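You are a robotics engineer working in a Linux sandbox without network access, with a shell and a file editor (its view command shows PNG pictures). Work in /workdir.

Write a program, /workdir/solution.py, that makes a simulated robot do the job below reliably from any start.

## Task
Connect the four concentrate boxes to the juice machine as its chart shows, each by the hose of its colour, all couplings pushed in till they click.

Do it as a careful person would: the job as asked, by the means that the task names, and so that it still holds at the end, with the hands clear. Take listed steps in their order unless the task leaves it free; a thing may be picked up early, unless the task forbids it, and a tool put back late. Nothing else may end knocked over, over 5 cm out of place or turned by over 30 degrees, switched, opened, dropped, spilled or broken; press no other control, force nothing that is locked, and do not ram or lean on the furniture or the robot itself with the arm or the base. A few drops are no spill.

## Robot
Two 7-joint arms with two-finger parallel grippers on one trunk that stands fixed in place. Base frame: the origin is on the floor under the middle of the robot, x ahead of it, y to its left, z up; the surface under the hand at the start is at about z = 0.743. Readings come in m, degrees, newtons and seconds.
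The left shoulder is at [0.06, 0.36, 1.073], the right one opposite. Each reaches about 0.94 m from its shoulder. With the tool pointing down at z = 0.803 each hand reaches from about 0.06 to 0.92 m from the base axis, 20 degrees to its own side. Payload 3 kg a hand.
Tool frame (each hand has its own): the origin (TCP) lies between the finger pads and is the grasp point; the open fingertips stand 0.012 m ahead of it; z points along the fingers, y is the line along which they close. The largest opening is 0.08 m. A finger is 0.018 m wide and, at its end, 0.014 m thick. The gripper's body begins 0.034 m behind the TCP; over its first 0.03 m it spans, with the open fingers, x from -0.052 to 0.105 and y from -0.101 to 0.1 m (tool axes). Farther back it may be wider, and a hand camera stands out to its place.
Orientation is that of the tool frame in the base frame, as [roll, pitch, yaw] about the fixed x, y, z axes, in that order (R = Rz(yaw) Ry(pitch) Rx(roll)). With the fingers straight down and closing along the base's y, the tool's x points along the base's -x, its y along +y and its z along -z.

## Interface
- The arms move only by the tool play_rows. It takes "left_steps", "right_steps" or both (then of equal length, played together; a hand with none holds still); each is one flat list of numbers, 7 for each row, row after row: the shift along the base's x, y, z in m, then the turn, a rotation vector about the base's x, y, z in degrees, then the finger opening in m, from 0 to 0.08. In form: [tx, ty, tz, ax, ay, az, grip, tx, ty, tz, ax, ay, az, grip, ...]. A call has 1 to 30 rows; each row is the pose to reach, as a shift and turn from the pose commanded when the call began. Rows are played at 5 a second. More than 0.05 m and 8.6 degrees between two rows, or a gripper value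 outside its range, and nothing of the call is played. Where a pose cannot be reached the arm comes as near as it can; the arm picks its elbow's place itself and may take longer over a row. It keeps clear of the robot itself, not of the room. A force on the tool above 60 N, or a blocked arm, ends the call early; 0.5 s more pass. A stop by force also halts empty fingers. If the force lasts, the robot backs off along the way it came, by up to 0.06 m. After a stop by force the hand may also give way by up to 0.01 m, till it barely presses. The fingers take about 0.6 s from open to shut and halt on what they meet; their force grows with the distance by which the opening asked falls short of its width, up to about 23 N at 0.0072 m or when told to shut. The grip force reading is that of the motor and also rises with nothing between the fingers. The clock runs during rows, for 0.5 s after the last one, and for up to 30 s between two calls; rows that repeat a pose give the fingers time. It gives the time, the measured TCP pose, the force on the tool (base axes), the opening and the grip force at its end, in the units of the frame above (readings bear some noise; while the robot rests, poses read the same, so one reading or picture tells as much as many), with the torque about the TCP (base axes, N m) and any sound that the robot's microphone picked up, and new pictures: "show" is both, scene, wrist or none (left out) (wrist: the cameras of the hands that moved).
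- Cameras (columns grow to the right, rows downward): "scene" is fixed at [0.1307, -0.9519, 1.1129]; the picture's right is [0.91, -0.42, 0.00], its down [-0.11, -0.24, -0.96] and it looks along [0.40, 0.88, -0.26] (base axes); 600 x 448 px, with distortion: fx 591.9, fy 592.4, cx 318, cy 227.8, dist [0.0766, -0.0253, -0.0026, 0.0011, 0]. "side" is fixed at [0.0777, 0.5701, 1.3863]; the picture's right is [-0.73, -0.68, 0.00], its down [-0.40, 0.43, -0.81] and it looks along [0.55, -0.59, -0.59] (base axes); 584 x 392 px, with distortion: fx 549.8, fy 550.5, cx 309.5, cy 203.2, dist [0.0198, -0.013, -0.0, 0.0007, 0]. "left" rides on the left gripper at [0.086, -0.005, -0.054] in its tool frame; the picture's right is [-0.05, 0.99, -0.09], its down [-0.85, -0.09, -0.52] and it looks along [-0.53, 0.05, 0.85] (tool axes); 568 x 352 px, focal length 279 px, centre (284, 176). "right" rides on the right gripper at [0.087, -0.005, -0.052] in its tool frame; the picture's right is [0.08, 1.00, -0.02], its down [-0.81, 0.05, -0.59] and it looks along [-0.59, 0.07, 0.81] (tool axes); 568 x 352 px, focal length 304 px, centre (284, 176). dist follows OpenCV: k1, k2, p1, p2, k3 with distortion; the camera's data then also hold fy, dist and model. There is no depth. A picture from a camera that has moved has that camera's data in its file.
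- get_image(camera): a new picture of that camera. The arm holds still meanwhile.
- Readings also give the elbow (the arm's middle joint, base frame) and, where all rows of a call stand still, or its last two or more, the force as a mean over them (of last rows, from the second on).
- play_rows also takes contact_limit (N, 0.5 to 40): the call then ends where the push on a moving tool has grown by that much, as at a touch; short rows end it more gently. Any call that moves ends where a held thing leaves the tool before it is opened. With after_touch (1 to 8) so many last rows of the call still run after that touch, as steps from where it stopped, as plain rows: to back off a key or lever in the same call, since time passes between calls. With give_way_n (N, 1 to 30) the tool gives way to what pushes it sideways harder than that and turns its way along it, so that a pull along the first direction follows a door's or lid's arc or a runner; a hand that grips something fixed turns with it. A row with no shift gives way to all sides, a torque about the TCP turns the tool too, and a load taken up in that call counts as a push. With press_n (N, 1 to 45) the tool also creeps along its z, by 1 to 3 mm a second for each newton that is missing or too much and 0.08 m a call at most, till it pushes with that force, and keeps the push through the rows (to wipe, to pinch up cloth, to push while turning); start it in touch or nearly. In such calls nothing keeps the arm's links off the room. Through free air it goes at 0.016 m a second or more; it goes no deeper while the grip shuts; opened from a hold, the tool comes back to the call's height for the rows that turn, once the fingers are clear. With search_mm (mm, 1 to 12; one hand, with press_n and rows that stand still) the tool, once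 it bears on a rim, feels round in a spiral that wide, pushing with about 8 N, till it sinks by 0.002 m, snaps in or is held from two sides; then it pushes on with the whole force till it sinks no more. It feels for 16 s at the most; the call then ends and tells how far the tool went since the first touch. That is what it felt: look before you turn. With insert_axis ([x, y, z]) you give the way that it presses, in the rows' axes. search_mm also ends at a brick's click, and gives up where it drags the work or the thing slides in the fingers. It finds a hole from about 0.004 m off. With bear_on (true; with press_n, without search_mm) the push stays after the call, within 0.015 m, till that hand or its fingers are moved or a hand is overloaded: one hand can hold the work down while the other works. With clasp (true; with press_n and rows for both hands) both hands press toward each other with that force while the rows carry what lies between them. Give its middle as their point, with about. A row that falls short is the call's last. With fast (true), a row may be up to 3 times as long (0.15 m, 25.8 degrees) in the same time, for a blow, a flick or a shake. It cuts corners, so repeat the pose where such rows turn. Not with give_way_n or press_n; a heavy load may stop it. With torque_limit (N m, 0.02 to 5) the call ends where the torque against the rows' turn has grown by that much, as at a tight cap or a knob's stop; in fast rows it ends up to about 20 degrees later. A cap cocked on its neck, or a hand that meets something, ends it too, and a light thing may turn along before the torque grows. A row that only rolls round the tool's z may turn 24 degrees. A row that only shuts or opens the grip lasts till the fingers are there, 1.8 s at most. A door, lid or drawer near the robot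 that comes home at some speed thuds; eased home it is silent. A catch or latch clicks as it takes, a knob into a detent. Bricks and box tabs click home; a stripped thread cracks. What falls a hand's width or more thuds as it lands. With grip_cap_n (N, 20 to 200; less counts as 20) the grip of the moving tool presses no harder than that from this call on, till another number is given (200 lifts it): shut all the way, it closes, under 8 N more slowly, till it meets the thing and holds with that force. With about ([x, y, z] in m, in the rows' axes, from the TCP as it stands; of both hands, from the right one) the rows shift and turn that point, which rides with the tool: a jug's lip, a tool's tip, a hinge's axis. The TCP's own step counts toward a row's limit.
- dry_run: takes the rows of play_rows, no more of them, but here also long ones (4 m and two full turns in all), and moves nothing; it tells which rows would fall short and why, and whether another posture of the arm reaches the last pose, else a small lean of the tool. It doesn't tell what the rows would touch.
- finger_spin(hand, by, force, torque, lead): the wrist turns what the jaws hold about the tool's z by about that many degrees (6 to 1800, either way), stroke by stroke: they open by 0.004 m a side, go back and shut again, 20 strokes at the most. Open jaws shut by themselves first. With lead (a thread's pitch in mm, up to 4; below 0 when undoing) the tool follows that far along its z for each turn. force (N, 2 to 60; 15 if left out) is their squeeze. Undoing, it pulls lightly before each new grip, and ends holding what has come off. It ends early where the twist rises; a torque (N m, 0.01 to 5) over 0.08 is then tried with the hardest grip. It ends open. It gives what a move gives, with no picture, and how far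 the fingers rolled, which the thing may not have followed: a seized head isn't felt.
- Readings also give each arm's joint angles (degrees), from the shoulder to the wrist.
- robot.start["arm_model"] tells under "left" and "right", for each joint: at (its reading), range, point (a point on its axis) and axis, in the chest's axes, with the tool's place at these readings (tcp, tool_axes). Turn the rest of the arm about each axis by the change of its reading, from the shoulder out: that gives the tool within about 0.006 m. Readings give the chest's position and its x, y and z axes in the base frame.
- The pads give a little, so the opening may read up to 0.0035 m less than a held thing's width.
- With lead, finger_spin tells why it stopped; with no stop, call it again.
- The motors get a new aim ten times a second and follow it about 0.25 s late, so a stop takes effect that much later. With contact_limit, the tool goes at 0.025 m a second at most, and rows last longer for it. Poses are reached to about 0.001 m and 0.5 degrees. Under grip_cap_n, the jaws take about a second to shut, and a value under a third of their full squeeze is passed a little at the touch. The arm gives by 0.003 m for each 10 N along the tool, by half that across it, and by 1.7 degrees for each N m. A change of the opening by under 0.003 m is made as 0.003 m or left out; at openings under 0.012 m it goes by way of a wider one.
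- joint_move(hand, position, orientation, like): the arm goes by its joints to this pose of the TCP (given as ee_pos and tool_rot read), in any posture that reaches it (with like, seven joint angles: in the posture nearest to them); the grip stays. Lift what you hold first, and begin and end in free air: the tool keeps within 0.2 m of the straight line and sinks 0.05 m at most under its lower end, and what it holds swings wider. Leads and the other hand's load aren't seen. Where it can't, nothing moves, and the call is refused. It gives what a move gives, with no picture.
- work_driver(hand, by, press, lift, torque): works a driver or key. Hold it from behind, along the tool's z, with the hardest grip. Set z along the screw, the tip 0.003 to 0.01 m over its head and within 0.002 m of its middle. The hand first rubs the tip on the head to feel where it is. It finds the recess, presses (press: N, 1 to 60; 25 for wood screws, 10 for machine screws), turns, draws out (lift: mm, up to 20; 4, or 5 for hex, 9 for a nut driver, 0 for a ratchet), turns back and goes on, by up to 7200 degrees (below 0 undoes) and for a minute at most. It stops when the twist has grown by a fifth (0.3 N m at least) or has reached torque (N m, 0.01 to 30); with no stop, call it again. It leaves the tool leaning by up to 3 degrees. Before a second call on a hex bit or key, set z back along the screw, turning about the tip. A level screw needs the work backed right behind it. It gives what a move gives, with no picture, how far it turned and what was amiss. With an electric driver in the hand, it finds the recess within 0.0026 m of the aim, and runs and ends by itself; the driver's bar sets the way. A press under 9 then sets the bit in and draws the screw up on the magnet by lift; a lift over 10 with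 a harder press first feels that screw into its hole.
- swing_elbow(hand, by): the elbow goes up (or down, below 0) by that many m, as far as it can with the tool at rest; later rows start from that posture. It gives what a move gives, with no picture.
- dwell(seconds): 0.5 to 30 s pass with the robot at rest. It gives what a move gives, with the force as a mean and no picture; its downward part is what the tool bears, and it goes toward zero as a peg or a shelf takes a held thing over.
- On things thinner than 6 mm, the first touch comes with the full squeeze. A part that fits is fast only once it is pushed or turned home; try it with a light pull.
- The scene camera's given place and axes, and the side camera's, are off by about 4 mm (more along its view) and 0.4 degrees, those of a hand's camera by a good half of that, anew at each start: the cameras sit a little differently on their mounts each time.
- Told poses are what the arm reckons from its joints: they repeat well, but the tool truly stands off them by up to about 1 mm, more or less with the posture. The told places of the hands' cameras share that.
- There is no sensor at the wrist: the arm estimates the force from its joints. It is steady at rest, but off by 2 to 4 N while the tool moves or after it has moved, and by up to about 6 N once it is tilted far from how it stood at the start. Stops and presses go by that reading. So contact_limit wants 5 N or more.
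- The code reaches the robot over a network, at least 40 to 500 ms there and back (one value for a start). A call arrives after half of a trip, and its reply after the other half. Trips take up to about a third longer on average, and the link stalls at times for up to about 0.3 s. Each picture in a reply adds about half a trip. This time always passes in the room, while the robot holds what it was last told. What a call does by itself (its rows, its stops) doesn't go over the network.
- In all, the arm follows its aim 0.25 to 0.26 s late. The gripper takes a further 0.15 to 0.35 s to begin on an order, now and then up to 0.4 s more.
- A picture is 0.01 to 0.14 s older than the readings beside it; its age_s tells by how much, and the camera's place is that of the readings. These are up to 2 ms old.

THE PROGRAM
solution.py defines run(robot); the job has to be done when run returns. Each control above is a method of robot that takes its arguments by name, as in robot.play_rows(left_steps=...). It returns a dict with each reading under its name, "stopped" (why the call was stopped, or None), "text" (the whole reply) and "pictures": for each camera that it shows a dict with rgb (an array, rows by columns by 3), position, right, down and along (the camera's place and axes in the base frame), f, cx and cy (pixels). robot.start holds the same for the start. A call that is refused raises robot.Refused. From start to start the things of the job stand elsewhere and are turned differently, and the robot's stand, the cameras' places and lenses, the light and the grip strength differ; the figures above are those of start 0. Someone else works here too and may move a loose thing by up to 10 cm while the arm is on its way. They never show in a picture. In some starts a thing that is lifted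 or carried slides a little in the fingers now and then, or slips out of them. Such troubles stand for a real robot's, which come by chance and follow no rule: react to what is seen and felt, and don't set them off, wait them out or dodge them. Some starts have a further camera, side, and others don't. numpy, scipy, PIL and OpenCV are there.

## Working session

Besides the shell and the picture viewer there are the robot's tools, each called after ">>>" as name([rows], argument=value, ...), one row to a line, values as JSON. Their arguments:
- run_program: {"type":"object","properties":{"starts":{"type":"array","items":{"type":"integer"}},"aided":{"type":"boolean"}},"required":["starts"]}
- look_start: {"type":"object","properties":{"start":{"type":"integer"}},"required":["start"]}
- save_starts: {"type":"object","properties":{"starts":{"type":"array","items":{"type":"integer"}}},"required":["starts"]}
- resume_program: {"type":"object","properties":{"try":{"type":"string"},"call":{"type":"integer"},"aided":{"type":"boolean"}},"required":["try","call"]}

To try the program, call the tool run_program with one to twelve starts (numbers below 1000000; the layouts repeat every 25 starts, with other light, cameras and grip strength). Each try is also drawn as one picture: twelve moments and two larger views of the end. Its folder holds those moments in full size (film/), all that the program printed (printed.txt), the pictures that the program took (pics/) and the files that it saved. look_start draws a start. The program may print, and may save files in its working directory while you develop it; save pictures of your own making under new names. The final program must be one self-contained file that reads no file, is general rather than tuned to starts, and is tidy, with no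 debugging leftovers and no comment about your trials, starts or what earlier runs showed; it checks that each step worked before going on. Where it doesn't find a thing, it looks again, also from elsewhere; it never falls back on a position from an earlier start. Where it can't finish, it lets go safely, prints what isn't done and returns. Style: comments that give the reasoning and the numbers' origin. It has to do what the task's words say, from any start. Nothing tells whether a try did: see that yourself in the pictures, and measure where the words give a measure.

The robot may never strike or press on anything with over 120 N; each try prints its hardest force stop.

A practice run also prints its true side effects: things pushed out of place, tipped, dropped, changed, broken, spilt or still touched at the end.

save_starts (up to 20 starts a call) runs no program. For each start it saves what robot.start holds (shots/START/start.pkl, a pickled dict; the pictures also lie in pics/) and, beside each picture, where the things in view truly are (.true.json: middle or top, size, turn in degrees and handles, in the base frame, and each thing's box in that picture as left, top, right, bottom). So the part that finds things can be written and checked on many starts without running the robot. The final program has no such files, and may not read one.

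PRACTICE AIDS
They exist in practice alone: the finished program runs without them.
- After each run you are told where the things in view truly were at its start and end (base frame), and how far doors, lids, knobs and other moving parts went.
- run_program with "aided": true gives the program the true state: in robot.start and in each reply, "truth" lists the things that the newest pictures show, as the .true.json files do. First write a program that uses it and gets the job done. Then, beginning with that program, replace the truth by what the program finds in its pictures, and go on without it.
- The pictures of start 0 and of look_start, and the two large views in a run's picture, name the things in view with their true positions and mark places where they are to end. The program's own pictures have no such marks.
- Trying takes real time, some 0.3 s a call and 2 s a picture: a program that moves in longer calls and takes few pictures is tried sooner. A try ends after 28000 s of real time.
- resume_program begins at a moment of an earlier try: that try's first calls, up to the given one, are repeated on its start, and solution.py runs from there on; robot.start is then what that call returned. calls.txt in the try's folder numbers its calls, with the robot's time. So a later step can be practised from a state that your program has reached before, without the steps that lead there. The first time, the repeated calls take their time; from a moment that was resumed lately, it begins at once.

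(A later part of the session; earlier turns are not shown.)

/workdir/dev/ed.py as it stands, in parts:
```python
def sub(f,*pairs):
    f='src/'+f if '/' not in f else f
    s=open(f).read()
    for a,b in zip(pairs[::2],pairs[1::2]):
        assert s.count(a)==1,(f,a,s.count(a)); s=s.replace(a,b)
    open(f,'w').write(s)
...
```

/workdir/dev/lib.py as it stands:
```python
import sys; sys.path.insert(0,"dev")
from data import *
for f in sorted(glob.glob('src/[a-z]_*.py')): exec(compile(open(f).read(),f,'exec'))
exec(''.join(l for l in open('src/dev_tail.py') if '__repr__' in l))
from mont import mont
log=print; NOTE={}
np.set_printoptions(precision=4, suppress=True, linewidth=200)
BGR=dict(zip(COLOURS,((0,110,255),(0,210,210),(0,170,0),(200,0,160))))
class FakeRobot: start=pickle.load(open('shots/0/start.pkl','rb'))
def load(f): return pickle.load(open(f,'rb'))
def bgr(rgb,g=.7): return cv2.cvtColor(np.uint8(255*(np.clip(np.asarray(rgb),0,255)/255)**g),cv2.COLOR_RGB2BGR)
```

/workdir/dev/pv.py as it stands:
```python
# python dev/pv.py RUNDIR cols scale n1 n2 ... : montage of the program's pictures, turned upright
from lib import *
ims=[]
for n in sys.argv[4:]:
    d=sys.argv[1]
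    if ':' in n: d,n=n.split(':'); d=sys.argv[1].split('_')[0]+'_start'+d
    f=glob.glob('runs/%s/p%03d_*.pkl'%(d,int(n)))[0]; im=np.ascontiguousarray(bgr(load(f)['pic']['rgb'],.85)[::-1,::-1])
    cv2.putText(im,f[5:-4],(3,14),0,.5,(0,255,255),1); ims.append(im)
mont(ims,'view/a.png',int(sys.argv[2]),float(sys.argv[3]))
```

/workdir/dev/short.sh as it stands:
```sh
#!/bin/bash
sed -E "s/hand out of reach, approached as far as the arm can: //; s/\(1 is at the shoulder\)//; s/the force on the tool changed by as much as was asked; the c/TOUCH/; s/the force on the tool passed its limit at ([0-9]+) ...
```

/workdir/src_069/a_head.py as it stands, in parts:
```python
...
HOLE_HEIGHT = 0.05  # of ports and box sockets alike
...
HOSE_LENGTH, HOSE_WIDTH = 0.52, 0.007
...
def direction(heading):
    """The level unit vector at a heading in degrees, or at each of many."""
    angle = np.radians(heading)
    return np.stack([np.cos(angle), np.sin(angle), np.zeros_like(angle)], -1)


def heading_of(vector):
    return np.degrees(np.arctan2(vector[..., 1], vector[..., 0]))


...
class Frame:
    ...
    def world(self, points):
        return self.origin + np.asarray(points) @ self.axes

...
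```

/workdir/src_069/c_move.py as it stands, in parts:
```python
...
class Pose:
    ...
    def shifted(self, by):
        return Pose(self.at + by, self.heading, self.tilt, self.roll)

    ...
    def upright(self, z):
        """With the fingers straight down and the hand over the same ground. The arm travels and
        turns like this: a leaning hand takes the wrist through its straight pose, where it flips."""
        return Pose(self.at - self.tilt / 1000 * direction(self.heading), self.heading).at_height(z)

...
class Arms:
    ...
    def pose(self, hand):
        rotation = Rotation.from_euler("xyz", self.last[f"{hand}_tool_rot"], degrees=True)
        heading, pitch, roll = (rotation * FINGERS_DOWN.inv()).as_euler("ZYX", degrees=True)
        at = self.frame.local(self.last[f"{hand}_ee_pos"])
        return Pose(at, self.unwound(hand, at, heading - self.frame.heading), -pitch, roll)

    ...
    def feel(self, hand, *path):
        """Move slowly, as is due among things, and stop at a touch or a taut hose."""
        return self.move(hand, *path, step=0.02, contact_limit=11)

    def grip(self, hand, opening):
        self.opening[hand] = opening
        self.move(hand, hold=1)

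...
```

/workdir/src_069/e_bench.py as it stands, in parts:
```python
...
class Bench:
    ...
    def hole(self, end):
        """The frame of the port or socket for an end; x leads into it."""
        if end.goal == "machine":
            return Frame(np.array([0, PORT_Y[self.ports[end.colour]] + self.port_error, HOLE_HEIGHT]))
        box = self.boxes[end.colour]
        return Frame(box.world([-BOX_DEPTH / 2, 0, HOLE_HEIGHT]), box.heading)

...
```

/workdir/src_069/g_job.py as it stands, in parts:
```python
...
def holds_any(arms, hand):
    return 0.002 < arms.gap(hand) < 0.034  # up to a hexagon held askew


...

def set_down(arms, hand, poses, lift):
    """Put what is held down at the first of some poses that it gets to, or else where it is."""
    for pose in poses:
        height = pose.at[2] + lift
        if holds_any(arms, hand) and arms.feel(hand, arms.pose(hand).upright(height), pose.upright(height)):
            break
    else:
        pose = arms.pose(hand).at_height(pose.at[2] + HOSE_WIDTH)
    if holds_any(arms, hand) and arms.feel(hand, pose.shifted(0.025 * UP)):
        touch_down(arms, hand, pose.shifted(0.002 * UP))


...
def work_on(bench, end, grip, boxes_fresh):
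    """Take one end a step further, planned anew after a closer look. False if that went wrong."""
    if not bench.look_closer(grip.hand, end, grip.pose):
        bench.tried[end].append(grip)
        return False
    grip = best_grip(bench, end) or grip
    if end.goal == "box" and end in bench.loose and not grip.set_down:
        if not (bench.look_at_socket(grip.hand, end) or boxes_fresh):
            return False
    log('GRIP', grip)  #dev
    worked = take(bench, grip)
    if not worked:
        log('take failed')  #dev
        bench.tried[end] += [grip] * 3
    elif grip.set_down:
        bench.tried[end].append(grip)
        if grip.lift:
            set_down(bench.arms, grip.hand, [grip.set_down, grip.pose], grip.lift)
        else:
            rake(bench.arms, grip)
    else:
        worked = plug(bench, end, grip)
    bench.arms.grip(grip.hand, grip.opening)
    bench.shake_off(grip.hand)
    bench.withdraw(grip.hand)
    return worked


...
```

```bash
cd /workdir && cat src/f_grip.py
```

```text
# ------------------------------------------------------------------------------ planning grips

# The pads have to cover half of the hexagon, or it pivots between them. Leaning as far as the table
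# lets the camera, the gripper's lug then stays 4 mm short of a box when the coupling is home.
PLUG_TILT, PLUG_GRIP = 30, np.array([-0.012, 0, 0.0065])
PLUG_HEIGHT = HEX_WIDTH / 2 + PLUG_GRIP[2]
# So much higher, the fingertips ride on a hose beside the hexagon and still reach below its edges.
OVER_HOSE = 0.005
OPENING = HEX_WIDTH + 0.016  # enough for the cameras' error; any wider takes neighbours along
DRAWN_OUT = 0.46  # how far from a port its hose reaches with one easy bend


@dataclass
class Grip:
    hand: str
    pose: Pose
    opening: float  # 0 for a rake with the shut fingertips
    set_down: Pose = None  # only for a grip that moves an end to where it can be taken for plugging
    lift: float = 0.0
    part: int = None  # of the hose that is lifted, counted in 4 cm from the hexagon; -1 is the nipple


def plug_pose(hole, depth, y=0.0, z=0.0):
    """The tool pose that holds a coupling's nipple so deep in a hole."""
    return Pose(hole.world(PLUG_GRIP + [depth - NIPPLE_LENGTH - HEX_LENGTH / 2, y, z]), hole.heading, PLUG_TILT)


def tightness(bench, hand, at, heading, tilt):
    """From 0 to 1 as poses come within 3 cm of an obstacle or of the arm's limits; inf beyond."""
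    margin = np.minimum(hand_room(at, heading, tilt, bench.obstacles()) - 0.006,
                        bench.arms.access(hand, at, heading, tilt) + bench.daring())
    return np.where(margin > 0, ramp(margin, 0.03, 0), np.inf)


def clutter(bench, colour, at, heading, half_length, half_width):
    """How many cm of hose of other colours lie in a rectangle round each place."""
    patch = grid(steps(-half_length, half_length, 0.003), steps(-half_width, half_width, 0.003), 0).reshape(-1, 3)
    points = at[:, None] * [1, 1, 0] + turned(patch, heading[:, None]) + HOSE_WIDTH * UP
    paint = ramp(paint_at(bench.views, set(COLOURS) - {colour}, points), 0.15, 0.6)
    return 100 * paint.sum(1) * 0.003 ** 2 / HOSE_WIDTH


def meets_coupling(bench, end, at, heading, tilt, opening):
    """Whether the fingers would land on another coupling, or the camera of a leaning hand, which
    rides 0.1 m behind them and 1 cm up."""
    parts = ((-HEX_LENGTH / 2, HEX_LENGTH / 2, HEX_WIDTH / 2), (0, HEX_LENGTH / 2 + NIPPLE_LENGTH, 0.004))
    others = [rectangle(coupling.origin, coupling.heading, *part)
              for other, coupling in bench.loose.items() if other != end for part in parts] + [CABINET]
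    fingers = gap(rectangle(at, heading, -0.01, 0.014, opening / 2 + 0.014), others)
    camera = gap(rectangle(at, heading, -0.115, -0.085, 0.018), others)
    return (fingers < 0) | (camera < 0) & (tilt == PLUG_TILT)


def plug_trouble(bench, end, hand, place, heading, spare, bare=0.031):
    """How awkward it is to plug couplings that lie so, with some room to spare and no other hose
    as far to either side as bare; above 1 it won't do."""
    arms, hole, side = bench.arms, bench.hole(end), bench.side(end)
    at = place + turned(PLUG_GRIP, heading) + PLUG_GRIP[2] * UP
    # Turning the coupling the other way round to its hole would put a loop into the hose.
    no_loop = np.abs(side * arms.unwound(hand, at, heading) - 90) < 180
    reached = arms.reserve(hand, hole.world([-0.02, 0, 0]), hole.heading, PLUG_TILT) > -bench.daring()
    trouble = (0.5 + 50 * spare) * tightness(bench, hand, at, heading, PLUG_TILT) + 2 * (overhang(at) > 0)
    trouble += clutter(bench, end.colour, place, heading, 0.024 + spare, bare + spare)
    trouble += meets_coupling(bench, end, at, heading, PLUG_TILT, OPENING)
    return np.where(no_loop & reached, trouble, np.inf)


def plug_grip(bench, end):
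    """The grip that takes an end straight to its hole, or None. It may be a little askew, since the
    closing fingers turn the coupling into line, or pass over a hose that lies beside it. One that
    was tried in vain isn't tried again."""
    def is_new(pose):
        return all(np.linalg.norm(old.pose.at - pose.at) > 0.008 or abs(wrap(old.pose.heading - pose.heading)) > 14
                   for old in bench.tried[end])

    hole = bench.hole(end)
    coupling = bench.loose.get(end, hole)
    midway = (coupling.origin + hole.origin) / 2
    hands = sorted(HANDS, key=lambda hand: np.linalg.norm(bench.arms.shoulder(hand) - midway))
    if end not in bench.loose:
        pose = plug_pose(hole, 0.006)
        return Grip(hands[0], pose, OPENING) if end in bench.half_in and is_new(pose) else None
    for raised, skew, hand in itertools.product((0, OVER_HOSE), (0, -10, 10, -20, 20), hands):
        pose = Pose(coupling.world(PLUG_GRIP + raised * UP), coupling.heading + skew, PLUG_TILT)
        place = Frame(pose.at, pose.heading).world([-PLUG_GRIP])
        trouble = plug_trouble(bench, end, hand, place, np.array([pose.heading]), abs(skew) / 5000,
                               0.003 if raised else 0.031)
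        if is_new(pose) and trouble < 1:
            return Grip(hand, pose, OPENING + abs(skew) / 2500)
    return None


def fingertip_drop(tilt):
    """How far the fingertips reach below the TCP."""
    return 0.012 * np.cos(np.radians(tilt)) + 0.009 * np.sin(np.radians(tilt))


def holds(bench, end, hose):
    """Ways to take hold of an end, as (cost, index of the hose's point, skew, grip): by the hexagon,
    the nipple or the hose, also askew and with the fingers less far apart."""
    index = np.array([0, 0, *range(4, min(len(hose) - 2, 35), 2)])
    seen = np.where(index, paint_at(bench.views, [end.colour], hose[None, index])[0] > 0.1, end in bench.loose)
    seen &= overhang(hose[index]) < 0.01
    along = heading_of(hose[np.maximum(index - 1, 0)] - hose[index + 1])
    places, part = hose[index] * [1, 1, 0], index // 4
    places[1], part[1] = places[0] + (HEX_LENGTH / 2 + 0.011) * direction(along[0]), -1
    lift = 0.08 + np.minimum(index, 16) / 400  # a hose that drags low sweeps the others along
    styles = ((0, OPENING), (0, 0.025), (-20, 0.042), (20, 0.042), (-40, 0.052), (40, 0.052))
    for hand, tilt, flip, (skew, opening) in itertools.product(HANDS, (5, PLUG_TILT), (0, 180), styles):
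        heading, at = along + flip + skew, places + (fingertip_drop(tilt) + 0.0005) * UP
        beside = clutter(bench, end.colour, at, heading, 0.015, opening / 2 + 0.014)
        cost = tightness(bench, hand, at, heading, tilt) + (skew / 36) ** 2 + tilt / 100 + index / 8
        cost += np.minimum(beside, 3) * np.where(part, 1.5, 0.4) + 0.4 * (opening < OPENING)
        cost += 5 * meets_coupling(bench, end, at, heading, tilt, opening) + (part < 0) * (1.5 + abs(skew))
        # Another hose between the fingers would come along, unless they shut on the thicker hexagon.
        cost += 4 * ramp(clutter(bench, end.colour, at, heading, 0.009, opening / 2), 0.3, 1.2) * (part != 0)
        # That is also tall enough to be gripped over the top of a hose that lies beside it.
        at[0, 2] += HOSE_WIDTH * (beside[0] > 0.3)
        for i in np.flatnonzero(seen & np.isfinite(cost)):
            yield cost[i], index[i], skew, Grip(hand, Pose(at[i], heading[i], tilt), opening, None, lift[i], part[i])


def foresee(hose, index, shift, twist):
    """For shifts of a held point of a hose: how the hose turns there, how far it is drawn along, and
    where its end comes to lie and head. The hose swings about a point 0.3 m further on. A short end
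    rides along with the hand and keeps 70 % of a further twist; a long one droops and follows as a
    trailer does, on a tractrix."""
    held, anchor, tail = hose[index], hose[min(index + 30, len(hose) - 1)], hose[0] - hose[index]
    turn = wrap(heading_of(held + shift - anchor) - heading_of(held - anchor))
    drawn = np.linalg.norm(held + shift - anchor, axis=1) - np.linalg.norm(held - anchor)
    aside = np.radians(wrap(heading_of(tail) - heading_of(-shift)))
    fading = np.exp(-100 * np.linalg.norm(shift, axis=1) / max(index, 1))
    trailing = np.degrees(2 * np.arctan(np.tan(aside / 2) * fading) - aside)
    end_turn = turn + 0.7 * twist + ramp(index, 10, 22) * (trailing - turn)
    return turn + twist, drawn, held + shift + turned(tail, end_turn), heading_of(hose[0] - hose[1]) + end_turn


def resting_place(bench, end, hose, index, skew, grip):
    """The best pose in which to let go of a hold, and its cost."""
    twists = [0] if index else steps(-60, 60, 30)
    moves = grid(steps(-0.21, 0.21, 0.015), steps(-0.22, 0.22, 0.02), twists).reshape(-1, 3)
    shift, twist = moves * [1, 1, 0], moves[:, 2]
    turn, drawn, place, facing = foresee(hose, index, shift, twist)
    at, heading = grip.pose.at + shift, grip.pose.heading - skew + turn
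    cost = tightness(bench, grip.hand, at, heading, grip.pose.tilt)
    cost += np.linalg.norm(shift, axis=1) / 0.2 + (twist / 40) ** 2
    # Nothing may fall: a long end is hard to foresee, and the other end may have to be drawn up.
    tied = end.other in bench.plugged
    cost += overhang(place, (0.045 if tied else 0.07) + index / 600) / 0.012 + index * np.maximum(-shift[:, 0], 0)
    if not tied and end.other not in bench.loose and overhang(hose[-1]):
        cost += np.maximum(HOSE_LENGTH - len(hose) / 100 - drawn, 0) / 0.02
    if bench.is_waiting(end):
        cost += np.maximum(DRAWN_OUT - np.linalg.norm(place - bench.hole(end.other).origin, axis=1), 0) / 0.02
    # A hose is too stiff to be shoved, now or later on the way back to its hole: it would spring
    # back, make a loop or push its other end over the edge.
    side = bench.side(end)
    beyond = side * place[:, 1] - max(side * hose[0, 1], side * bench.hole(end).origin[1] + 0.1)
    cost += np.maximum(drawn / 0.1, -drawn / 0.025) + np.maximum(beyond, 0) / 0.08
    # Nor is an end to be doubled back past its plugged fellow, or laid beside the row of boxes.
    cost += tied * np.maximum(side * (bench.hole(end.other).origin[1] - place[:, 1]), 0) / 0.04
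    cost += np.maximum(np.maximum(place[:, 0], at[:, 0]) + 0.08, 0) / 0.02
    for old in bench.tried[end]:  # an end that is back where it was is held there by other hoses
        if old.set_down and np.linalg.norm(old.pose.at - grip.pose.at) < 0.08:
            cost += ramp(np.linalg.norm(old.set_down.at - old.pose.at - shift, axis=1), 0.09, 0.03)
    start = bench.arms.unwound(grip.hand, grip.pose.at, grip.pose.heading)
    possible = np.abs(bench.arms.unwound(grip.hand, at, heading) - start) < 150
    possible &= (np.linalg.norm(place - hose[0], axis=1) > 0.025) & (overhang(at, 0.03) == 0)
    if tied:
        possible &= np.linalg.norm(at - bench.hole(end.other).origin, axis=1) < HOSE_LENGTH - index / 100
    possible &= cost < cost[possible].min(initial=np.inf) + 7
    if not possible.any():
        return np.inf, None
    trouble = [plug_trouble(bench, end, hand, place[possible], facing[possible], 0.015) for hand in HANDS]
    cost = cost[possible] + 2 * np.minimum(np.min(trouble, 0), 8)
    return cost.min(), Pose(at[possible][cost.argmin()], heading[possible][cost.argmin()], grip.pose.tilt)


def rakes(bench, end, hose):
    """Ways to draw an end forward with the shut fingertips, as (cost, grip). Edge on, the hand gets
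    behind a hose that lies too near the boxes for it to close across it."""
    distances = steps(0, 0.16, 0.01)
    places = hose[0] - np.outer(distances, direction(0))
    distance = distances[np.argmax(gap(rectangle(places, 0, 0, 0, 0), bench.obstacles()) > 0.13)]
    index = np.arange(min(len(hose) - 1, 16) if distance > 0.02 else 0)
    along, behind = heading_of(hose[index] - hose[index + 1]), np.where(index < 4, 0.024, 0.015)[:, None]
    for hand, heading, tilt in itertools.product(HANDS, (0, -15, 15, -30, 30), (12, 25)) if len(index) else ():
        at = hose[index] * [1, 1, 0] + behind * direction(heading) + (fingertip_drop(tilt) + 0.0012) * UP
        headings = np.full(len(index), heading)
        cost = 2.8 + tightness(bench, hand, at, headings, tilt) + index / 5 + tilt / 50 + abs(heading) / 60
        cost += np.minimum(clutter(bench, end.colour, at, headings, 0.012, 0.018), 3)
        cost += 5 * meets_coupling(bench, end, at, headings, tilt, 0) + (wrap(along - heading - 90, 180) / 30) ** 2
        for i in np.flatnonzero(np.isfinite(cost) & (np.abs(wrap(along, 180)) > 35)):
            pose = Pose(at[i], heading, tilt)
            yield cost[i], Grip(hand, pose, 0, pose.shifted(-(distance + 0.01) * direction(0)))


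def freeing_grip(bench, end):
    """A grip that moves an end to where it can be taken for plugging, or None. Holds like those
    tried before count as worse."""
    def doubted(options):
        def doubt(grip):
            return sum(2 * (np.linalg.norm(old.pose.at - grip.pose.at) < 0.025) + 0.7 * (old.part == grip.part)
                       for old in bench.tried[end])

        return sorted(((cost + doubt(grip), *rest, grip) for cost, *rest, grip in options),
                      key=lambda option: option[0])

    hose, kinds = bench.hose(end), set()
    (least, best), *_ = doubted(rakes(bench, end, hose)) or [(np.inf, None)]
    if best: log('  rake %.2f' % least, best)  #dev
    for cost, index, skew, grip in doubted(holds(bench, end, hose)):
        forward = direction(grip.pose.heading) @ (hose[index] - hose[index + 1]) > 0
        kind = (grip.part, grip.hand, forward)
        if kind not in kinds and cost + 0.5 < least:  # hardly any move costs less than that
            kinds.add(kind)
            more, grip.set_down = resting_place(bench, end, hose, index, skew, grip)
            if cost + more < least:
                log('  hold %.2f + %.2f at %d skew %d of %d' % (cost, more, index, skew, len(hose)))  #dev
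                best, least = grip, cost + more
    return best
```

```bash
cd /workdir && cat dev/seg.sh; dev/seg.sh 069_start2058 215 305 200 | head -90
```

```text
#!/bin/bash
# log lines of a try from one call to another
awk -v a=$2 -v b=$3 '{ if (match($1,/^c[0-9]+$/)) c=substr($1,2)+0; if (c>=a && c<=b) print }' runs/$1/log.txt | sed -E 's/ real [0-9:]+ picture//; s/ t[0-9]+\.[0-9] / /; s/([ [-])0\./\1./g' | dev/short.sh ${4:-200}
 c215 r [-.2813 -.2647 .4371] 0 -7 0 F [-.9,1.3,.8] g .0799 J -3 0 84 11 
 c216 p034_left
 c217 p035_right
 filled 1.00* .00 1.00* .01 1.00* .00 .99* .00
couplings yellow ['0.90 -.276 -.436 -75','0.55 .050 -.008 15','0.51 -.292 -.396 105']
couplings purple ['0.91 -.198 -.274 -60','0.55 -.028 .064 -180','0.52 -.090 .068 0']
couplings green ['0.50 -.126 -.088 0','0.50 -.226 -.114 0','0.49 -.170 -.100 -150']
couplings orange ['0.91 -.246 .476 90','0.58 .052 .006 -15','0.55 -.154 .088 -45']
NEXT orange/box left (-.246 .464 .0155 h90 t30)
 c218 l [-.2464 .4343 .2502] 90 -0 0 F [-.2,1.0,-.7] g .0796 J 16 6 47 76 
 c218 r [-.3612 -.555 .4602] -0 -0 -0 F [-1.0,.4,.5] g .0799 J -25 -14 83 -17 
 c219 p036_left
closer orange/box ['0.89 -.247 .480 93']
 c220 l [-.1776 .4751 .2496] -4 0 -0 F [-.1,.8,.8] g .0796 J 3 0 47 -16 
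 c220 r [-.3608 -.5549 .461 ] -0 -0 -0 F [-1.5,.7,.9] g .0799 J -25 -14 83 -17 
 c221 p037_left
socket .97 [((0.0),(0.001))]
GRIP left (-.246 .468 .0155 h93 t30)
 c222 l [-.2445 .4384 .2504] 93 -0 -0 F [-1.0,.1,.9] g .0338 J 16 6 47 78 
 c222 r [-.361 -.555 .4602] -0 0 0 F [-1.1,.9,.5] g .0799 J -26 -14 82 -17 
 c223 l [-.2465 .4675 .0406] 93 30 -0 F [-.7,1.3,-1.6] g .0338 J -52 -23 12 118 {cl11} 
 c224 l [-.2462 .4679 .0153] 93 30 -0 F [-1.3,1.2,-.9] g .0338 J -48 -2 8 105 {cl7} 
 c225 l [-.2456 .4686 .0153] 93 30 0 F [-1.7,1.3,-.6] g .0173 J -48 -2 8 105 
 c226 l [-.1218 .4686 .0993] 4 0 0 F [-1.0,1.1,-1.5] g .0173 J -19 14 30 -17 {cl11} 
 c227 l [-.0674 .4678 .0716] -4 30 -0 F [-.1,-1.1,-1.0] g .0173 J 30 37 -14 -56 {cl11} 
NOTE elbow
 c228 l [-.0674 .4683 .071 ] -4 30 -0 F [-.1,1.6,-.4] g .0173 J 20 4 -13 -25 ['left row 1']
 c229 l [-.0662 .4672 .0571] -4 30 -0 F [.1,.7,.1] g .0173 J 19 4 -14 -25 {cl11} 
 c230 l [-.0461 .4664 .0567] -4 30 -0 F [-.9,.1,-2.7] g .0173 J 17 5 -12 -24 {cl7} TOUCH 
 c231 l [-.0255 .4656 .0561] -4 29 0 F [.2,1.0,-2.1] g .0173 J 15 6 -10 -24 {pr18,se6} SANK; the comm ['went: [.017,-.0001,-.0001]']
 depth [ .0254 .0005 -.0004] False slack .0037
 c232 l [-.0239 .4656 .0551] -4 30 -0 F [-8.7,-.8,.4] g .0173 J 16 5 -10 -24 ['heard: snap']
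 depth [ .027 .0007 -.0014] True slack .0000
plug orange/box CLICK
 c233 l [-.024 .4656 .055 ] -4 30 -0 F [5.4,-.5,-2.6] g .0173 J 16 5 -10 -24 MISS .005 
 c234 l [-.0239 .4655 .055 ] -4 30 -0 F [.5,.3,-.8] g .0342 J 16 5 -10 -24 
 c235 l [-.0657 .4691 .085 ] -4 30 -0 F [1.2,1.9,-.8] g .0342 J 21 4 -12 -24 {cl11} 
 c236 l [-.0658 .469 .0848] -4 30 -0 F [1.1,1.9,-.7] g .0342 J 21 4 -12 -24 
 c237 l [-.1203 .471 .1306] -4 0 0 F [1.5,1.5,.2] g .0342 J 1 0 33 -14 {cl11} 
 c238 l [-.1205 .4714 .1295] -24 -0 0 F [-.4,.6,-1.1] g .0796 J 3 -2 33 -33 {cl11} 
 c239 l [-.12 .4714 .1295] -4 -0 0 F [-.6,.5,-.3] g .0796 J 0 0 33 -14 {cl11} 
 c240 l [-.1203 .471 .3099] -4 -0 0 F [-.3,.6,-1.2] g .0796 J 0 0 58 -14 {cl7} 
 c241 l [-.2809 .2753 .4365] -0 -7 0 F [.2,1.2,-1.9] g .0796 J 12 6 84 8 
 c241 r [-.2808 -.2644 .4366] 0 -7 -0 F [-1.8,-1.0,.8] g .0799 J -1 0 83 11 
 c242 p038_left
 c243 p039_right
 filled 1.00* .71* 1.00* .02 1.00* .00 .99* .00
couplings yellow ['0.90 -.276 -.436 -75','0.54 .050 -.008 15','0.52 -.292 -.396 105']
couplings purple ['0.91 -.198 -.274 -60','0.56 -.028 .064 -180','0.52 -.092 .068 0']
couplings green ['0.50 -.132 -.090 0','0.49 -.258 -.106 15','0.48 -.030 -.080 -180']
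 hold 2.80 + 17.56 at 22 skew 0 of 56
 hold 2.80 + 16.35 at 22 skew 0 of 56
NEXT green/box left (-.341 -.122 .0132 h21 t5) -> (-.146 -.002 .0132 h-25 t5)
 c244 l [-.3464 -.1235 .2503] 21 -0 -0 F [-.4,.0,-.6] g .0796 J 46 -13 53 88 
 c244 r [-.3613 -.5555 .4606] -0 -0 -0 F [-1.7,.4,.0] g .0799 J -25 -14 82 -18 
 c245 p040_left
 hold 2.80 + 16.73 at 22 skew 0 of 56
 hold 2.80 + 16.21 at 22 skew 0 of 56
 hold 2.80 + 14.33 at 22 skew 0 of 56
GRIP right (-.341 -.117 .0132 h9 t5) -> (-.146 -.297 .0132 h67 t5)
 c246 r [-.3464 -.1186 .2504] 9 -0 0 F [.0,.5,1.2] g .0338 J 12 5 47 20 
 c246 l [-.3025 .5442 .461 ] 0 -0 -0 F [-1.3,-.4,.2] g .0796 J -13 -6 81 -19 
 c247 r [-.3419 -.1172 .0381] 9 5 -0 F [-.4,1.6,1.8] g .0338 J 0 -21 4 42 {cl11} 
 c248 r [-.3411 -.1169 .0133] 9 5 0 F [-.7,.5,2.0] g .0338 J -4 -22 0 43 {cl7} 
 c249 r [-.3411 -.1169 .0133] 9 5 0 F [-.4,.7,1.9] g .005 J -4 -22 0 43 
 c250 r [-.342 -.118 .1183] 9 1 -0 F [7.2,2.4,-.8] g .005 J 13 -3 22 27 {cl11} TOUCH 
 c251 r [-.348 -.1183 .1329] 9 -0 -0 F [9.0,1.0,-.8] g .005 J 14 0 26 24 {cl11} 
 c252 r [-.3438 -.1174 .0381] 9 5 -0 F [-.7,-.5,2.4] g .005 J 0 -22 4 42 {cl11} ['heard: pop']
 c253 r [-.3411 -.1171 .0155] 9 5 0 F [.1,.8,2.3] g .005 J -3 -23 0 43 {cl7} 
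 c254 r [-.3413 -.1171 .0157] 9 5 0 F [.1,1.0,2.4] g .0342 J -3 -23 0 43 
 c255 r [-.3464 -.1179 .1298] 9 0 -0 F [-1.0,2.1,-.6] g .0342 J 16 -1 25 25 {cl11} 
 c256 r [-.3461 -.1188 .1297] -11 0 0 F [-1.5,.4,1.2] g .0796 J 15 0 25 44 {cl11} 
 c257 r [-.3462 -.1187 .1297] 9 0 0 F [-1.2,.2,.9] g .0796 J 16 0 25 24 {cl11} 
 c258 r [-.3463 -.1185 .3107] 9 -0 -0 F [-1.6,.6,.1] g .0796 J 16 7 57 18 {cl7} 
 c259 l [-.2815 .2763 .4366] -0 -7 0 F [.0,.8,-.5] g .0796 J 9 5 84 9 
 c259 r [-.2813 -.265 .4362] 0 -7 -0 F [-1.5,1.3,2.2] g .0796 J 3 2 83 9 
 c260 p041_left
 c261 p042_right
 filled 1.00* .79* 1.00* .02 .00 .00 1.00* .00
couplings yellow ['0.91 -.282 -.432 -90','0.54 -.266 -.152 -135','0.47 -.030 -.018 -180']
couplings purple ['0.91 -.206 -.276 -60','0.55 -.028 .064 -180','0.51 -.082 .068 0']
couplings green ['0.89 -.232 -.146 -15','0.52 -.354 -.116 -180','0.51 -.296 -.130 -30']
NEXT green/machine right (-.244 -.143 .0205 h-15 t30)
 c262 r [-.2726 -.1349 .2504] -15 -0 0 F [-.8,.0,1.2] g .0796 J 16 3 47 39 
 c262 l [-.3031 .5423 .4611] 0 -0 0 F [-.5,1.3,-.3] g .0796 J -13 -7 81 -18 
 c263 p043_right
closer green/machine ['0.93 -.229 -.150 -18']
GRIP right (-.240 -.146 .0205 h-18 t30)
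 c264 r [-.2685 -.1373 .2496] -18 0 -0 F [-1.1,.1,1.7] g .0342 J 16 2 47 42 
 c264 l [-.3034 .5437 .4602] 0 -0 0 F [1.0,-.2,.4] g .0796 J -13 -7 81 -19 
```

```bash
cd /workdir && python dev/pv.py 069_start2058 3 0.9 38 39 40 41 42 43
```

```text
(no output)
```

View /workdir/view/a.png

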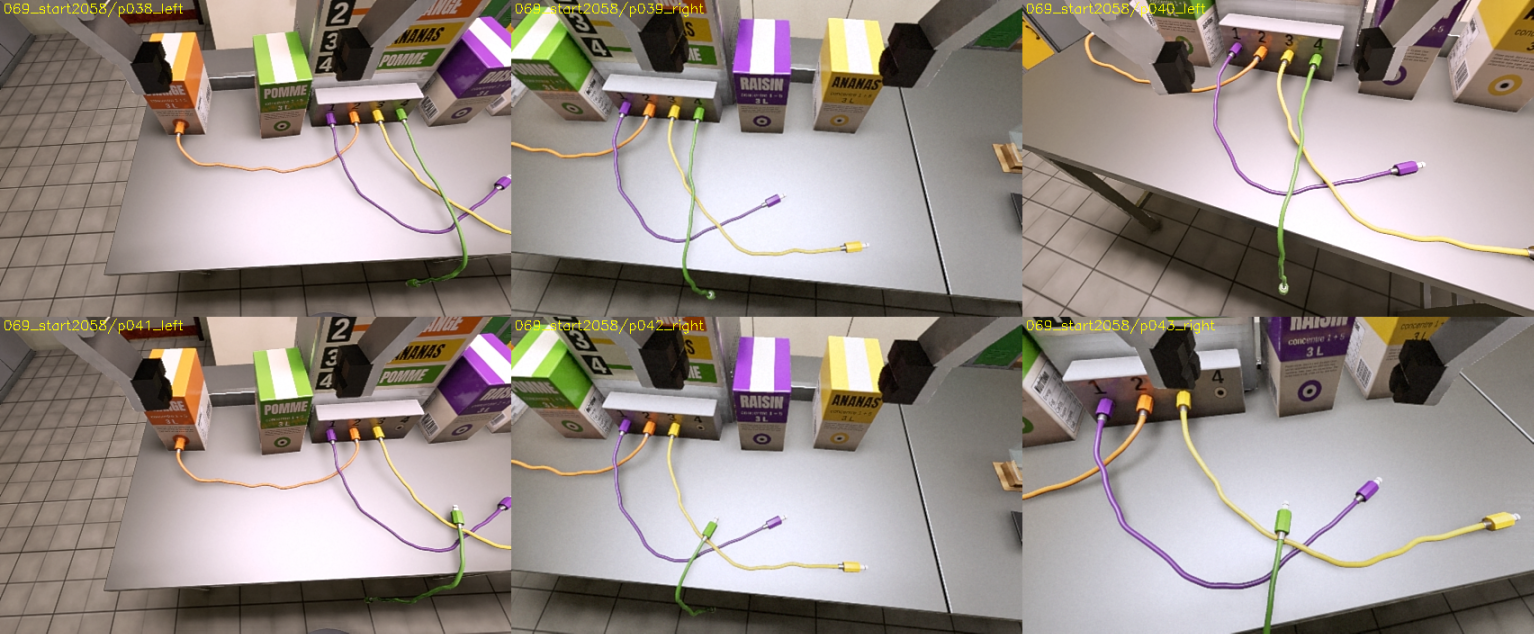

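```bash
cd /workdir && S=.0031 python dev/top.py 069_start2058 3 8 3; grep -n "def upright" -A8 src/c_move.py; grep -n "def feel" -A14 src/c_move.py; grep -n "HOSE_LENGTH" src/a_head.py
```

```text
33:    def upright(self, z):
34-        """With the fingers straight down and the hand over the same ground. The arm travels and
35-        turns like this: a leaning hand takes the wrist through its straight pose, where it flips."""
36-        return Pose(self.at - self.tilt / 1000 * direction(self.heading), self.heading).at_height(z)
37-
38-    def way_to(self, goal, step):
39-        """Poses up to the goal, at most step m and 8 degrees apart (a row may turn 8.6)."""
40-        start, end = (np.array([*pose.at, pose.heading, pose.tilt, pose.roll]) for pose in (self, goal))
41-        change = end - start
163:    def feel(self, hand, *path):
164-        """Move slowly, as is due among things, and stop at a touch or a taut hose."""
165-        return self.move(hand, *path, step=0.02, contact_limit=11)
166-
167-    def grip(self, hand, opening):
168-        self.opening[hand] = opening
169-        self.move(hand, hold=1)
170-
171-    def change_posture(self, hand, pose, like):
172-        """Go to a pose by the joints, if the arm can."""
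173-        rotation = Pose(pose.at, pose.heading + self.frame.heading, pose.tilt).rotation
174-        with contextlib.suppress(self.robot.Refused):
175-            self.last = self.robot.joint_move(
176-                hand=hand, position=self.frame.world(pose.at).tolist(),
177-                orientation=rotation.as_euler("xyz", degrees=True).tolist(), like=[float(angle) for angle in like])
19:HOSE_LENGTH, HOSE_WIDTH = 0.52, 0.007
```

View /workdir/view/a.png

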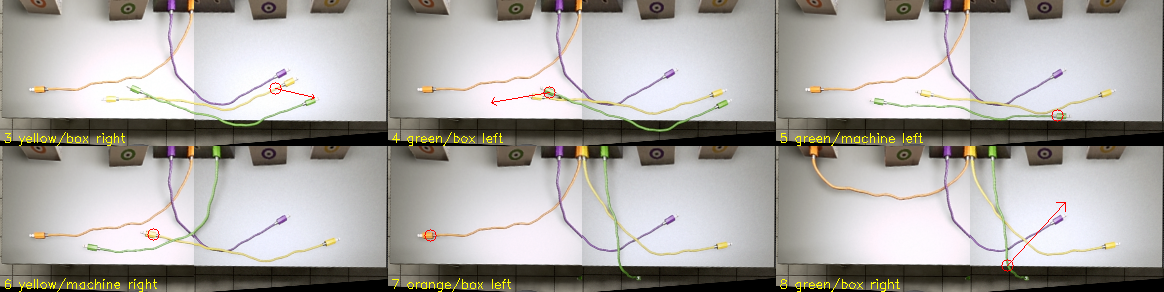

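```bash
cd /workdir && python - <<'EOF'
import sys
sys.path.insert(0,'dev')
from ed import *
sub('src/f_grip.py',
"""    part: int = None  # of the hose that is lifted, counted in 4 cm from the hexagon; -1 is the nipple
""",
"""    part: int = None  # of the hose that is lifted, counted in 4 cm from the hexagon; -1 is the nipple
    give: tuple = (0, 0, 0)  # the shift on the way up that keeps a plugged hose from coming taut
""",
"""def resting_place(bench, end, hose, index, skew, grip):
""",
"""def overdrawn(bench, end, index, at):
    \"\"\"By how much a point of a hose would be too far from the hole in which its other end is plugged.\"\"\"
    excess = np.linalg.norm(at - bench.hole(end.other).origin, axis=-1) + index / 100 - HOSE_LENGTH
    return np.maximum(excess, 0) * (end.other in bench.plugged)


def resting_place(bench, end, hose, index, skew, grip):
""",
"""    if tied:
        possible &= np.linalg.norm(at - bench.hole(end.other).origin, axis=1) < HOSE_LENGTH - index / 100
""",
"""    possible &= overdrawn(bench, end, index, at) == 0
""",
"""                best, least = grip, cost + more
""",
"""                risen = grip.pose.upright(HOLE_HEIGHT).at
                homeward = direction(heading_of(bench.hole(end.other).world([-0.1, 0, 0]) - risen))
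                best, least, grip.give = grip, cost + more, min(overdrawn(bench, end, index, risen), 0.06) * homeward
""")
sub('src/g_job.py',
"""def set_down(arms, hand, poses, lift):
""",
"""def set_down(arms, hand, poses, lift, give=0):
""",
"""        if holds_any(arms, hand) and arms.feel(hand, arms.pose(hand).upright(height), pose.upright(height)):
""",
"""        risen = arms.pose(hand).upright(height).shifted(give)
        if holds_any(arms, hand) and arms.feel(hand, risen, pose.upright(height)):
""",
"""[grip.set_down, grip.pose], grip.lift)""",
"""[grip.set_down, grip.pose.shifted(grip.give)], grip.lift, grip.give)""")
EOF
grep -n "def shifted" -A3 src/c_move.py; dev/seg.sh 069_start2040 345 404 200 | grep -v "^ c[0-9]* [lr] " | head -60; S=.0031 python dev/top.py 069_start2040 11 19 3
```

```text
24:    def shifted(self, by):
25-        return Pose(self.at + by, self.heading, self.tilt, self.roll)
26-
27-    def at_height(self, z):
 c346 p065_left
 c347 p066_right
 filled .48* .90* .00 .00 .54* .76* .28* .00
couplings yellow ['0.94 -.176 -.402 -90','0.73 -.022 .018 -60','0.59 -.174 -.046 90']
couplings purple ['0.92 -.094 -.320 -45','0.56 -.164 .010 -120','0.54 -.016 .054 -180']
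 hold .55 + .85 at 4 skew 0 of 52
NEXT yellow/box right (-.176 -.362 .0132 h-90 t5) -> (-.191 -.402 .0132 h-92 t5)
 c349 p067_right
closer yellow/box ['0.90 -.175 -.406 -90']
 hold .55 + .70 at 4 skew 0 of 52
GRIP right (-.175 -.366 .0132 h-88 t5) -> (-.190 -.406 .0132 h-90 t5)
 c362 p068_left
 c363 p069_right
 filled .48* .88* .25 .04 .59* .71* .31* .00
couplings yellow ['0.84 -.184 -.432 -90','0.75 .000 -.024 -30','0.73 .062 -.024 -180']
couplings purple ['0.92 -.094 -.320 -45','0.54 -.018 .054 -180','0.54 -.164 .012 -120']
 hold 2.80 + 5.49 at 8 skew 20 of 11
 hold 2.80 + 5.04 at 8 skew 20 of 11
NEXT yellow/machine right (-.071 .012 .0154 h8 t30) -> (-.206 .092 .0154 h143 t30)
 c365 p070_right
closer yellow/machine []
 c367 p071_left
 c368 p072_right
boxes .90 h77 .085 .394 0 | .89 h130 .083 .261 3 | .92 h329 .069 -.215 7 | .89 h104 .094 -.466 -4
 c370 p073_left
 c371 p074_right
 filled .45* .95* .20 .01 .51* .91* .27* .00
couplings yellow ['0.82 -.186 -.432 -105','0.78 .000 -.024 -30','0.73 .062 -.026 -180']
couplings purple ['0.90 -.094 -.320 -45','0.55 -.164 .012 -120','0.54 -.018 .054 -180']
 hold 5.53 + 5.61 at 8 skew 20 of 11
NEXT yellow/machine left (-.071 .011 .0154 h8 t30) -> (-.206 -.089 .0154 h-137 t30)
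 c373 p075_left
closer yellow/machine []
 c375 p076_left
 c376 p077_right
boxes .91 h77 .085 .395 1 | .92 h130 .083 .261 3 | .93 h329 .069 -.215 7 | .89 h104 .094 -.466 -4
 c378 p078_left
 c379 p079_right
 filled .53* .97* .25 .02 .53* .92* .29* .00
couplings yellow ['0.83 -.184 -.432 -90','0.77 .000 -.024 -30','0.72 .064 -.026 15']
couplings purple ['0.92 -.094 -.320 -45','0.55 -.196 -.038 75','0.55 -.016 .054 -180']
 hold 3.61 + 6.13 at 26 skew -20 of 52
 hold 3.80 + 5.83 at 30 skew 0 of 52
NEXT yellow/machine right (-.154 -.153 .0132 h82 t5) -> (-.304 -.213 .0132 h129 t5)
 c381 p080_right
closer yellow/machine []
 c383 p081_left
 c384 p082_right
boxes .91 h77 .086 .395 1 | .92 h130 .083 .261 3 | .90 h329 .069 -.215 7 | .89 h104 .094 -.466 -4
 c386 p083_left
 c387 p084_right
 filled .46* 1.00* .23 .02 .54* .90* .31* .00
couplings yellow ['0.81 -.186 -.432 -105','0.78 .000 -.024 -30','0.69 .064 -.024 15']
couplings purple ['0.90 -.094 -.320 -45','0.56 -.018 .054 -180','0.56 -.164 .012 -120']
 hold 7.98 + 6.30 at 8 skew 20 of 11
 hold 7.98 + 6.03 at 8 skew 20 of 11
NEXT yellow/machine right (-.071 .012 .0154 h8 t30) -> (-.191 .172 .0154 h119 t30)
 c389 p085_right
closer yellow/machine []
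 c391 p086_left
```

View /workdir/view/a.png

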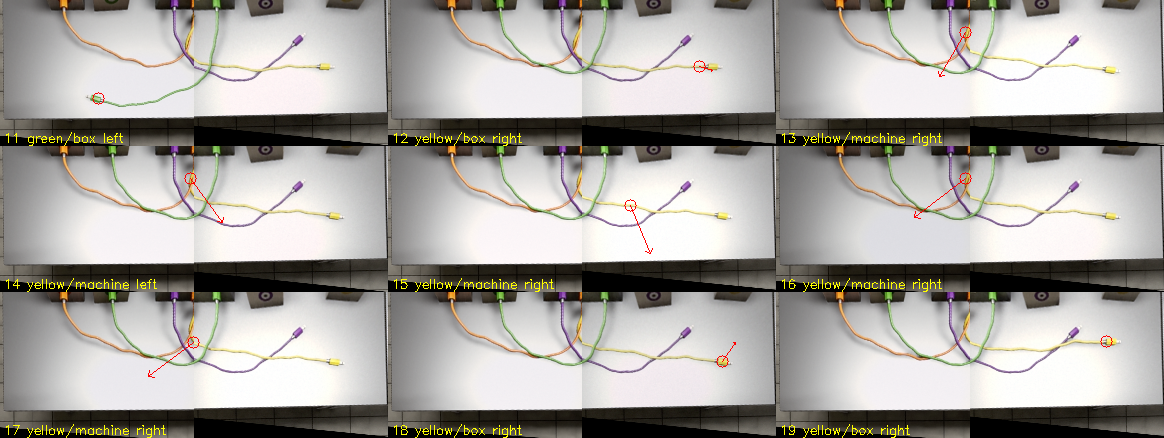

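```bash
cd /workdir && python dev/pv.py 069_start2040 2 1.3 68 69 70 75; dev/seg.sh 069_start2040 200 237 170 | grep -v "^ c[0-9]* l " | head -50
```

```text
 c200 p037_left
 c201 p038_right
 filled .44* .00 .00 .02 .00 .00 .33* .00
couplings yellow ['0.82 -.170 -.416 -105','0.80 -.192 .096 135','0.59 -.152 -.238 90']
couplings purple ['0.91 -.092 -.318 -60','0.56 -.018 .054 -180','0.51 -.072 .062 0']
couplings orange ['0.86 -.200 .450 105','0.54 .060 -.006 15','0.53 -.162 .060 120']
couplings green ['0.93 -.272 .302 45','0.89 -.212 -.204 -60','0.48 -.296 .270 -135']
NEXT yellow/machine right (-.184 .088 .0205 h125 t30)
 c202 r [-.1673 .0606 .25 ] 125 -0 0 F [-1.6,1.3,-1.9] g .0795 J -6 3 61 -94 
 c203 p039_right
closer yellow/machine ['0.89 -.197 .104 144']
GRIP right (-.187 .097 .0205 h134 t30)
 c204 r [-.1663 .0756 .2504] 134 0 -0 F [-.8,3.0,-1.4] g .0382 J -4 2 61 -102 
 c205 r [-.1871 .0968 .0453] 134 30 0 F [-1.6,-.3,-2.1] g .0382 J 10 25 55 -122 {cl11} 
 c206 r [-.187 .0973 .0203] 134 30 0 F [-1.7,-.7,-2.0] g .0382 J 10 26 53 -122 {cl7} 
 c207 r [-.1871 .0971 .0203] 134 30 0 F [-1.8,-.7,-2.0] g .0182 J 10 26 53 -122 
NOTE raised4
 c208 r [-.122 .0019 .0996] 40 -0 -0 F [-1.4,1.9,-3.9] g .0181 J -23 21 48 -25 {cl11} 
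 c209 r [-.0597 -.0297 .0715] -0 30 -0 F [-.6,.3,-.6] g .0181 J -29 33 9 6 {cl11} 
 c210 r [-.0578 -.0288 .0612] 0 30 0 F [-1.6,1.5,-1.6] g .0181 J -28 33 7 5 {cl11} 
 c211 r [-.0289 -.029 .0615] 0 30 -0 F [-2.3,1.5,-1.5] g .0178 J -29 31 11 6 {cl7} TOUCH 
 c212 r [-.0263 -.0286 .0611] -1 30 0 F [-7.1,-.5,-1.9] g .0178 J -29 31 11 7 
 depth [.0167 .0004 .0046] False slack .0048
 c213 r [-.0232 -.0286 .0614] 0 30 -0 F [.1,1.7,-3.0] g .0176 J -29 31 11 7 
 depth [.0198 .0005 .0049] False slack .0048
 c214 r [-.0189 -.0297 .0608] -0 30 0 F [-.8,.7,-2.2] g .0176 J -28 31 12 7 
 depth [ .0241 -.0006 .0043] False slack .0048
 c215 p040_right
NOTE regrip
 c216 r [-.0202 -.0288 .0608] -0 30 0 F [-2.0,.9,-2.0] g .0176 J -28 31 12 7 
 c217 r [-.0203 -.0288 .0607] -0 30 0 F [-2.1,.6,-2.0] g .0256 J -28 31 11 7 
 c218 r [-.0541 -.0281 .0569] -0 30 0 F [-1.2,1.2,-1.4] g .0256 J -27 31 7 6 {cl11} 
 c219 r [-.0542 -.0282 .0568] -0 30 0 F [-1.2,1.3,-1.3] g .0115 J -27 31 7 6 
 c220 r [-.0295 -.0283 .0566] -0 30 0 F [-2.8,1.1,-1.3] g .0115 J -27 30 10 7 {cl7} 
 c221 r [-.0295 -.0284 .0566] -0 30 0 F [-2.8,1.0,-1.4] g .0 J -27 30 10 7 
 c222 p041_right
 c223 p042_right
 c224 r [-.0302 -.0279 .0566] -0 30 0 F [-2.5,1.3,-.8] g .0 J -27 30 10 7 
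 c225 r [-.0575 -.0282 .0564] -0 30 0 F [-1.8,1.6,-.3] g .0 J -27 31 7 7 
plug yellow/machine NONE
 c226 r [-.0584 -.0277 .0565] -0 30 0 F [-2.1,1.4,.1] g .0381 J -27 31 6 7 
 c227 r [-.1144 -.0282 .1299] 0 -0 -0 F [-2.1,.7,-2.3] g .0381 J -30 24 51 9 {cl11} 
 c228 r [-.1154 -.0274 .1301] -20 -0 -0 F [-1.5,2.5,-2.4] g .0798 J -34 28 52 27 {cl11} 
 c229 r [-.115 -.0278 .1306] 0 -0 -0 F [-.5,.5,-.8] g .0798 J -30 24 51 9 {cl11} 
 c230 r [-.12 -.0275 .3097] -0 0 0 F [-1.4,1.0,-2.2] g .0798 J -35 16 69 14 {cl7} 
 c231 r [-.2619 -.2641 .4739] 0 17 -0 F [-1.6,.0,-2.4] g .0798 J -36 -25 66 23 
 untwist right [-36.7 -25.7]
 c232 r [-.2624 -.2653 .4749] 0 17 -0 F [.4,1.8,-1.3] g .0798 J 0 -2 61 5 
 c233 p043_left
 c234 p044_right
```

View /workdir/view/a.png

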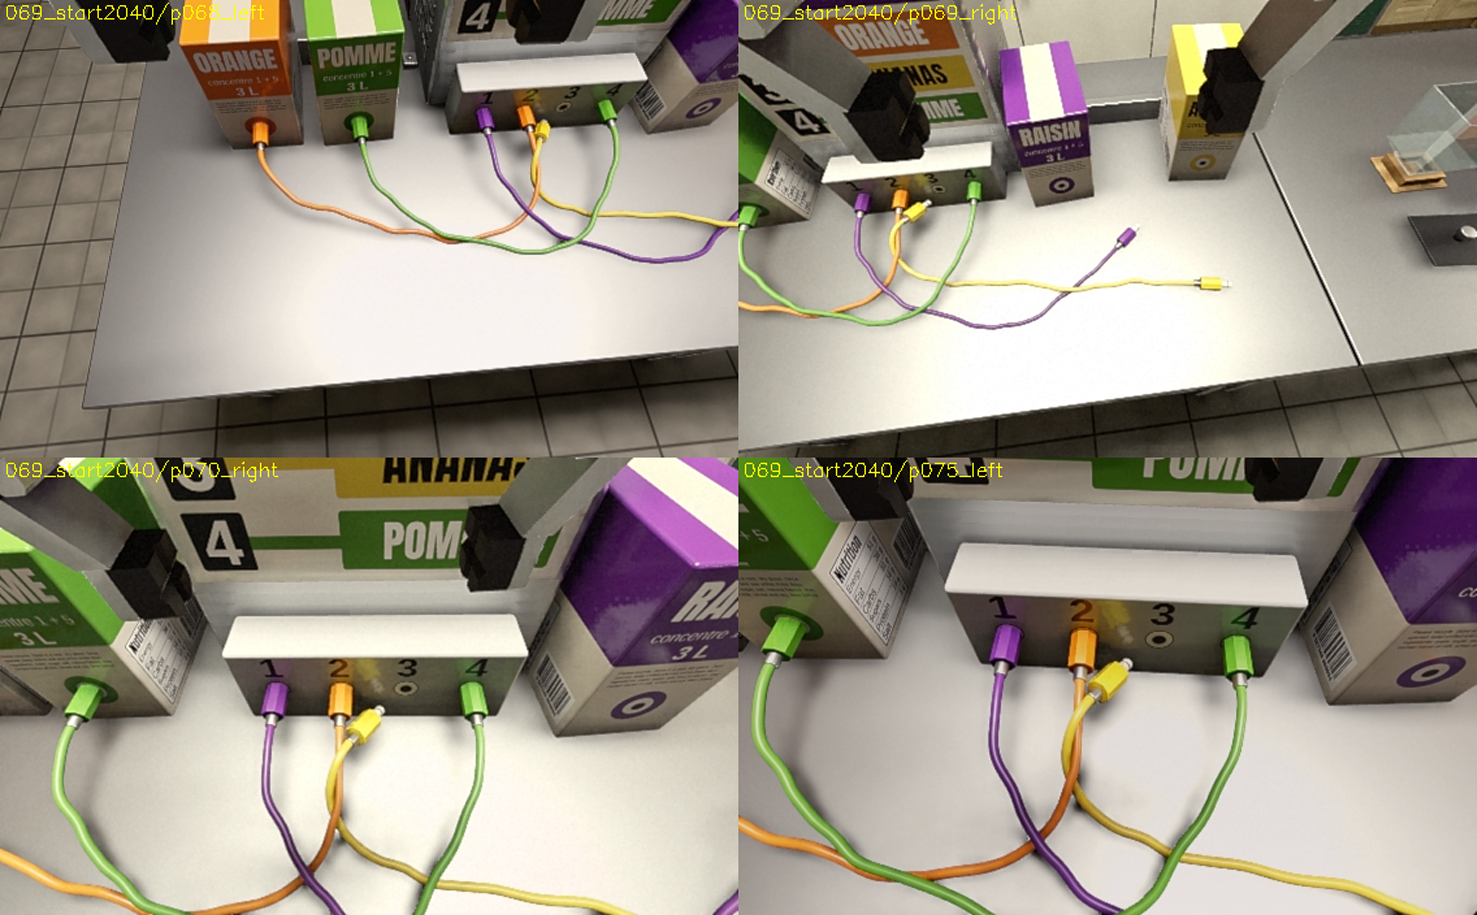

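```bash
cd /workdir && S=.0031 python dev/top.py 069_start2042 3 20 3
```

```text
(no output)
```

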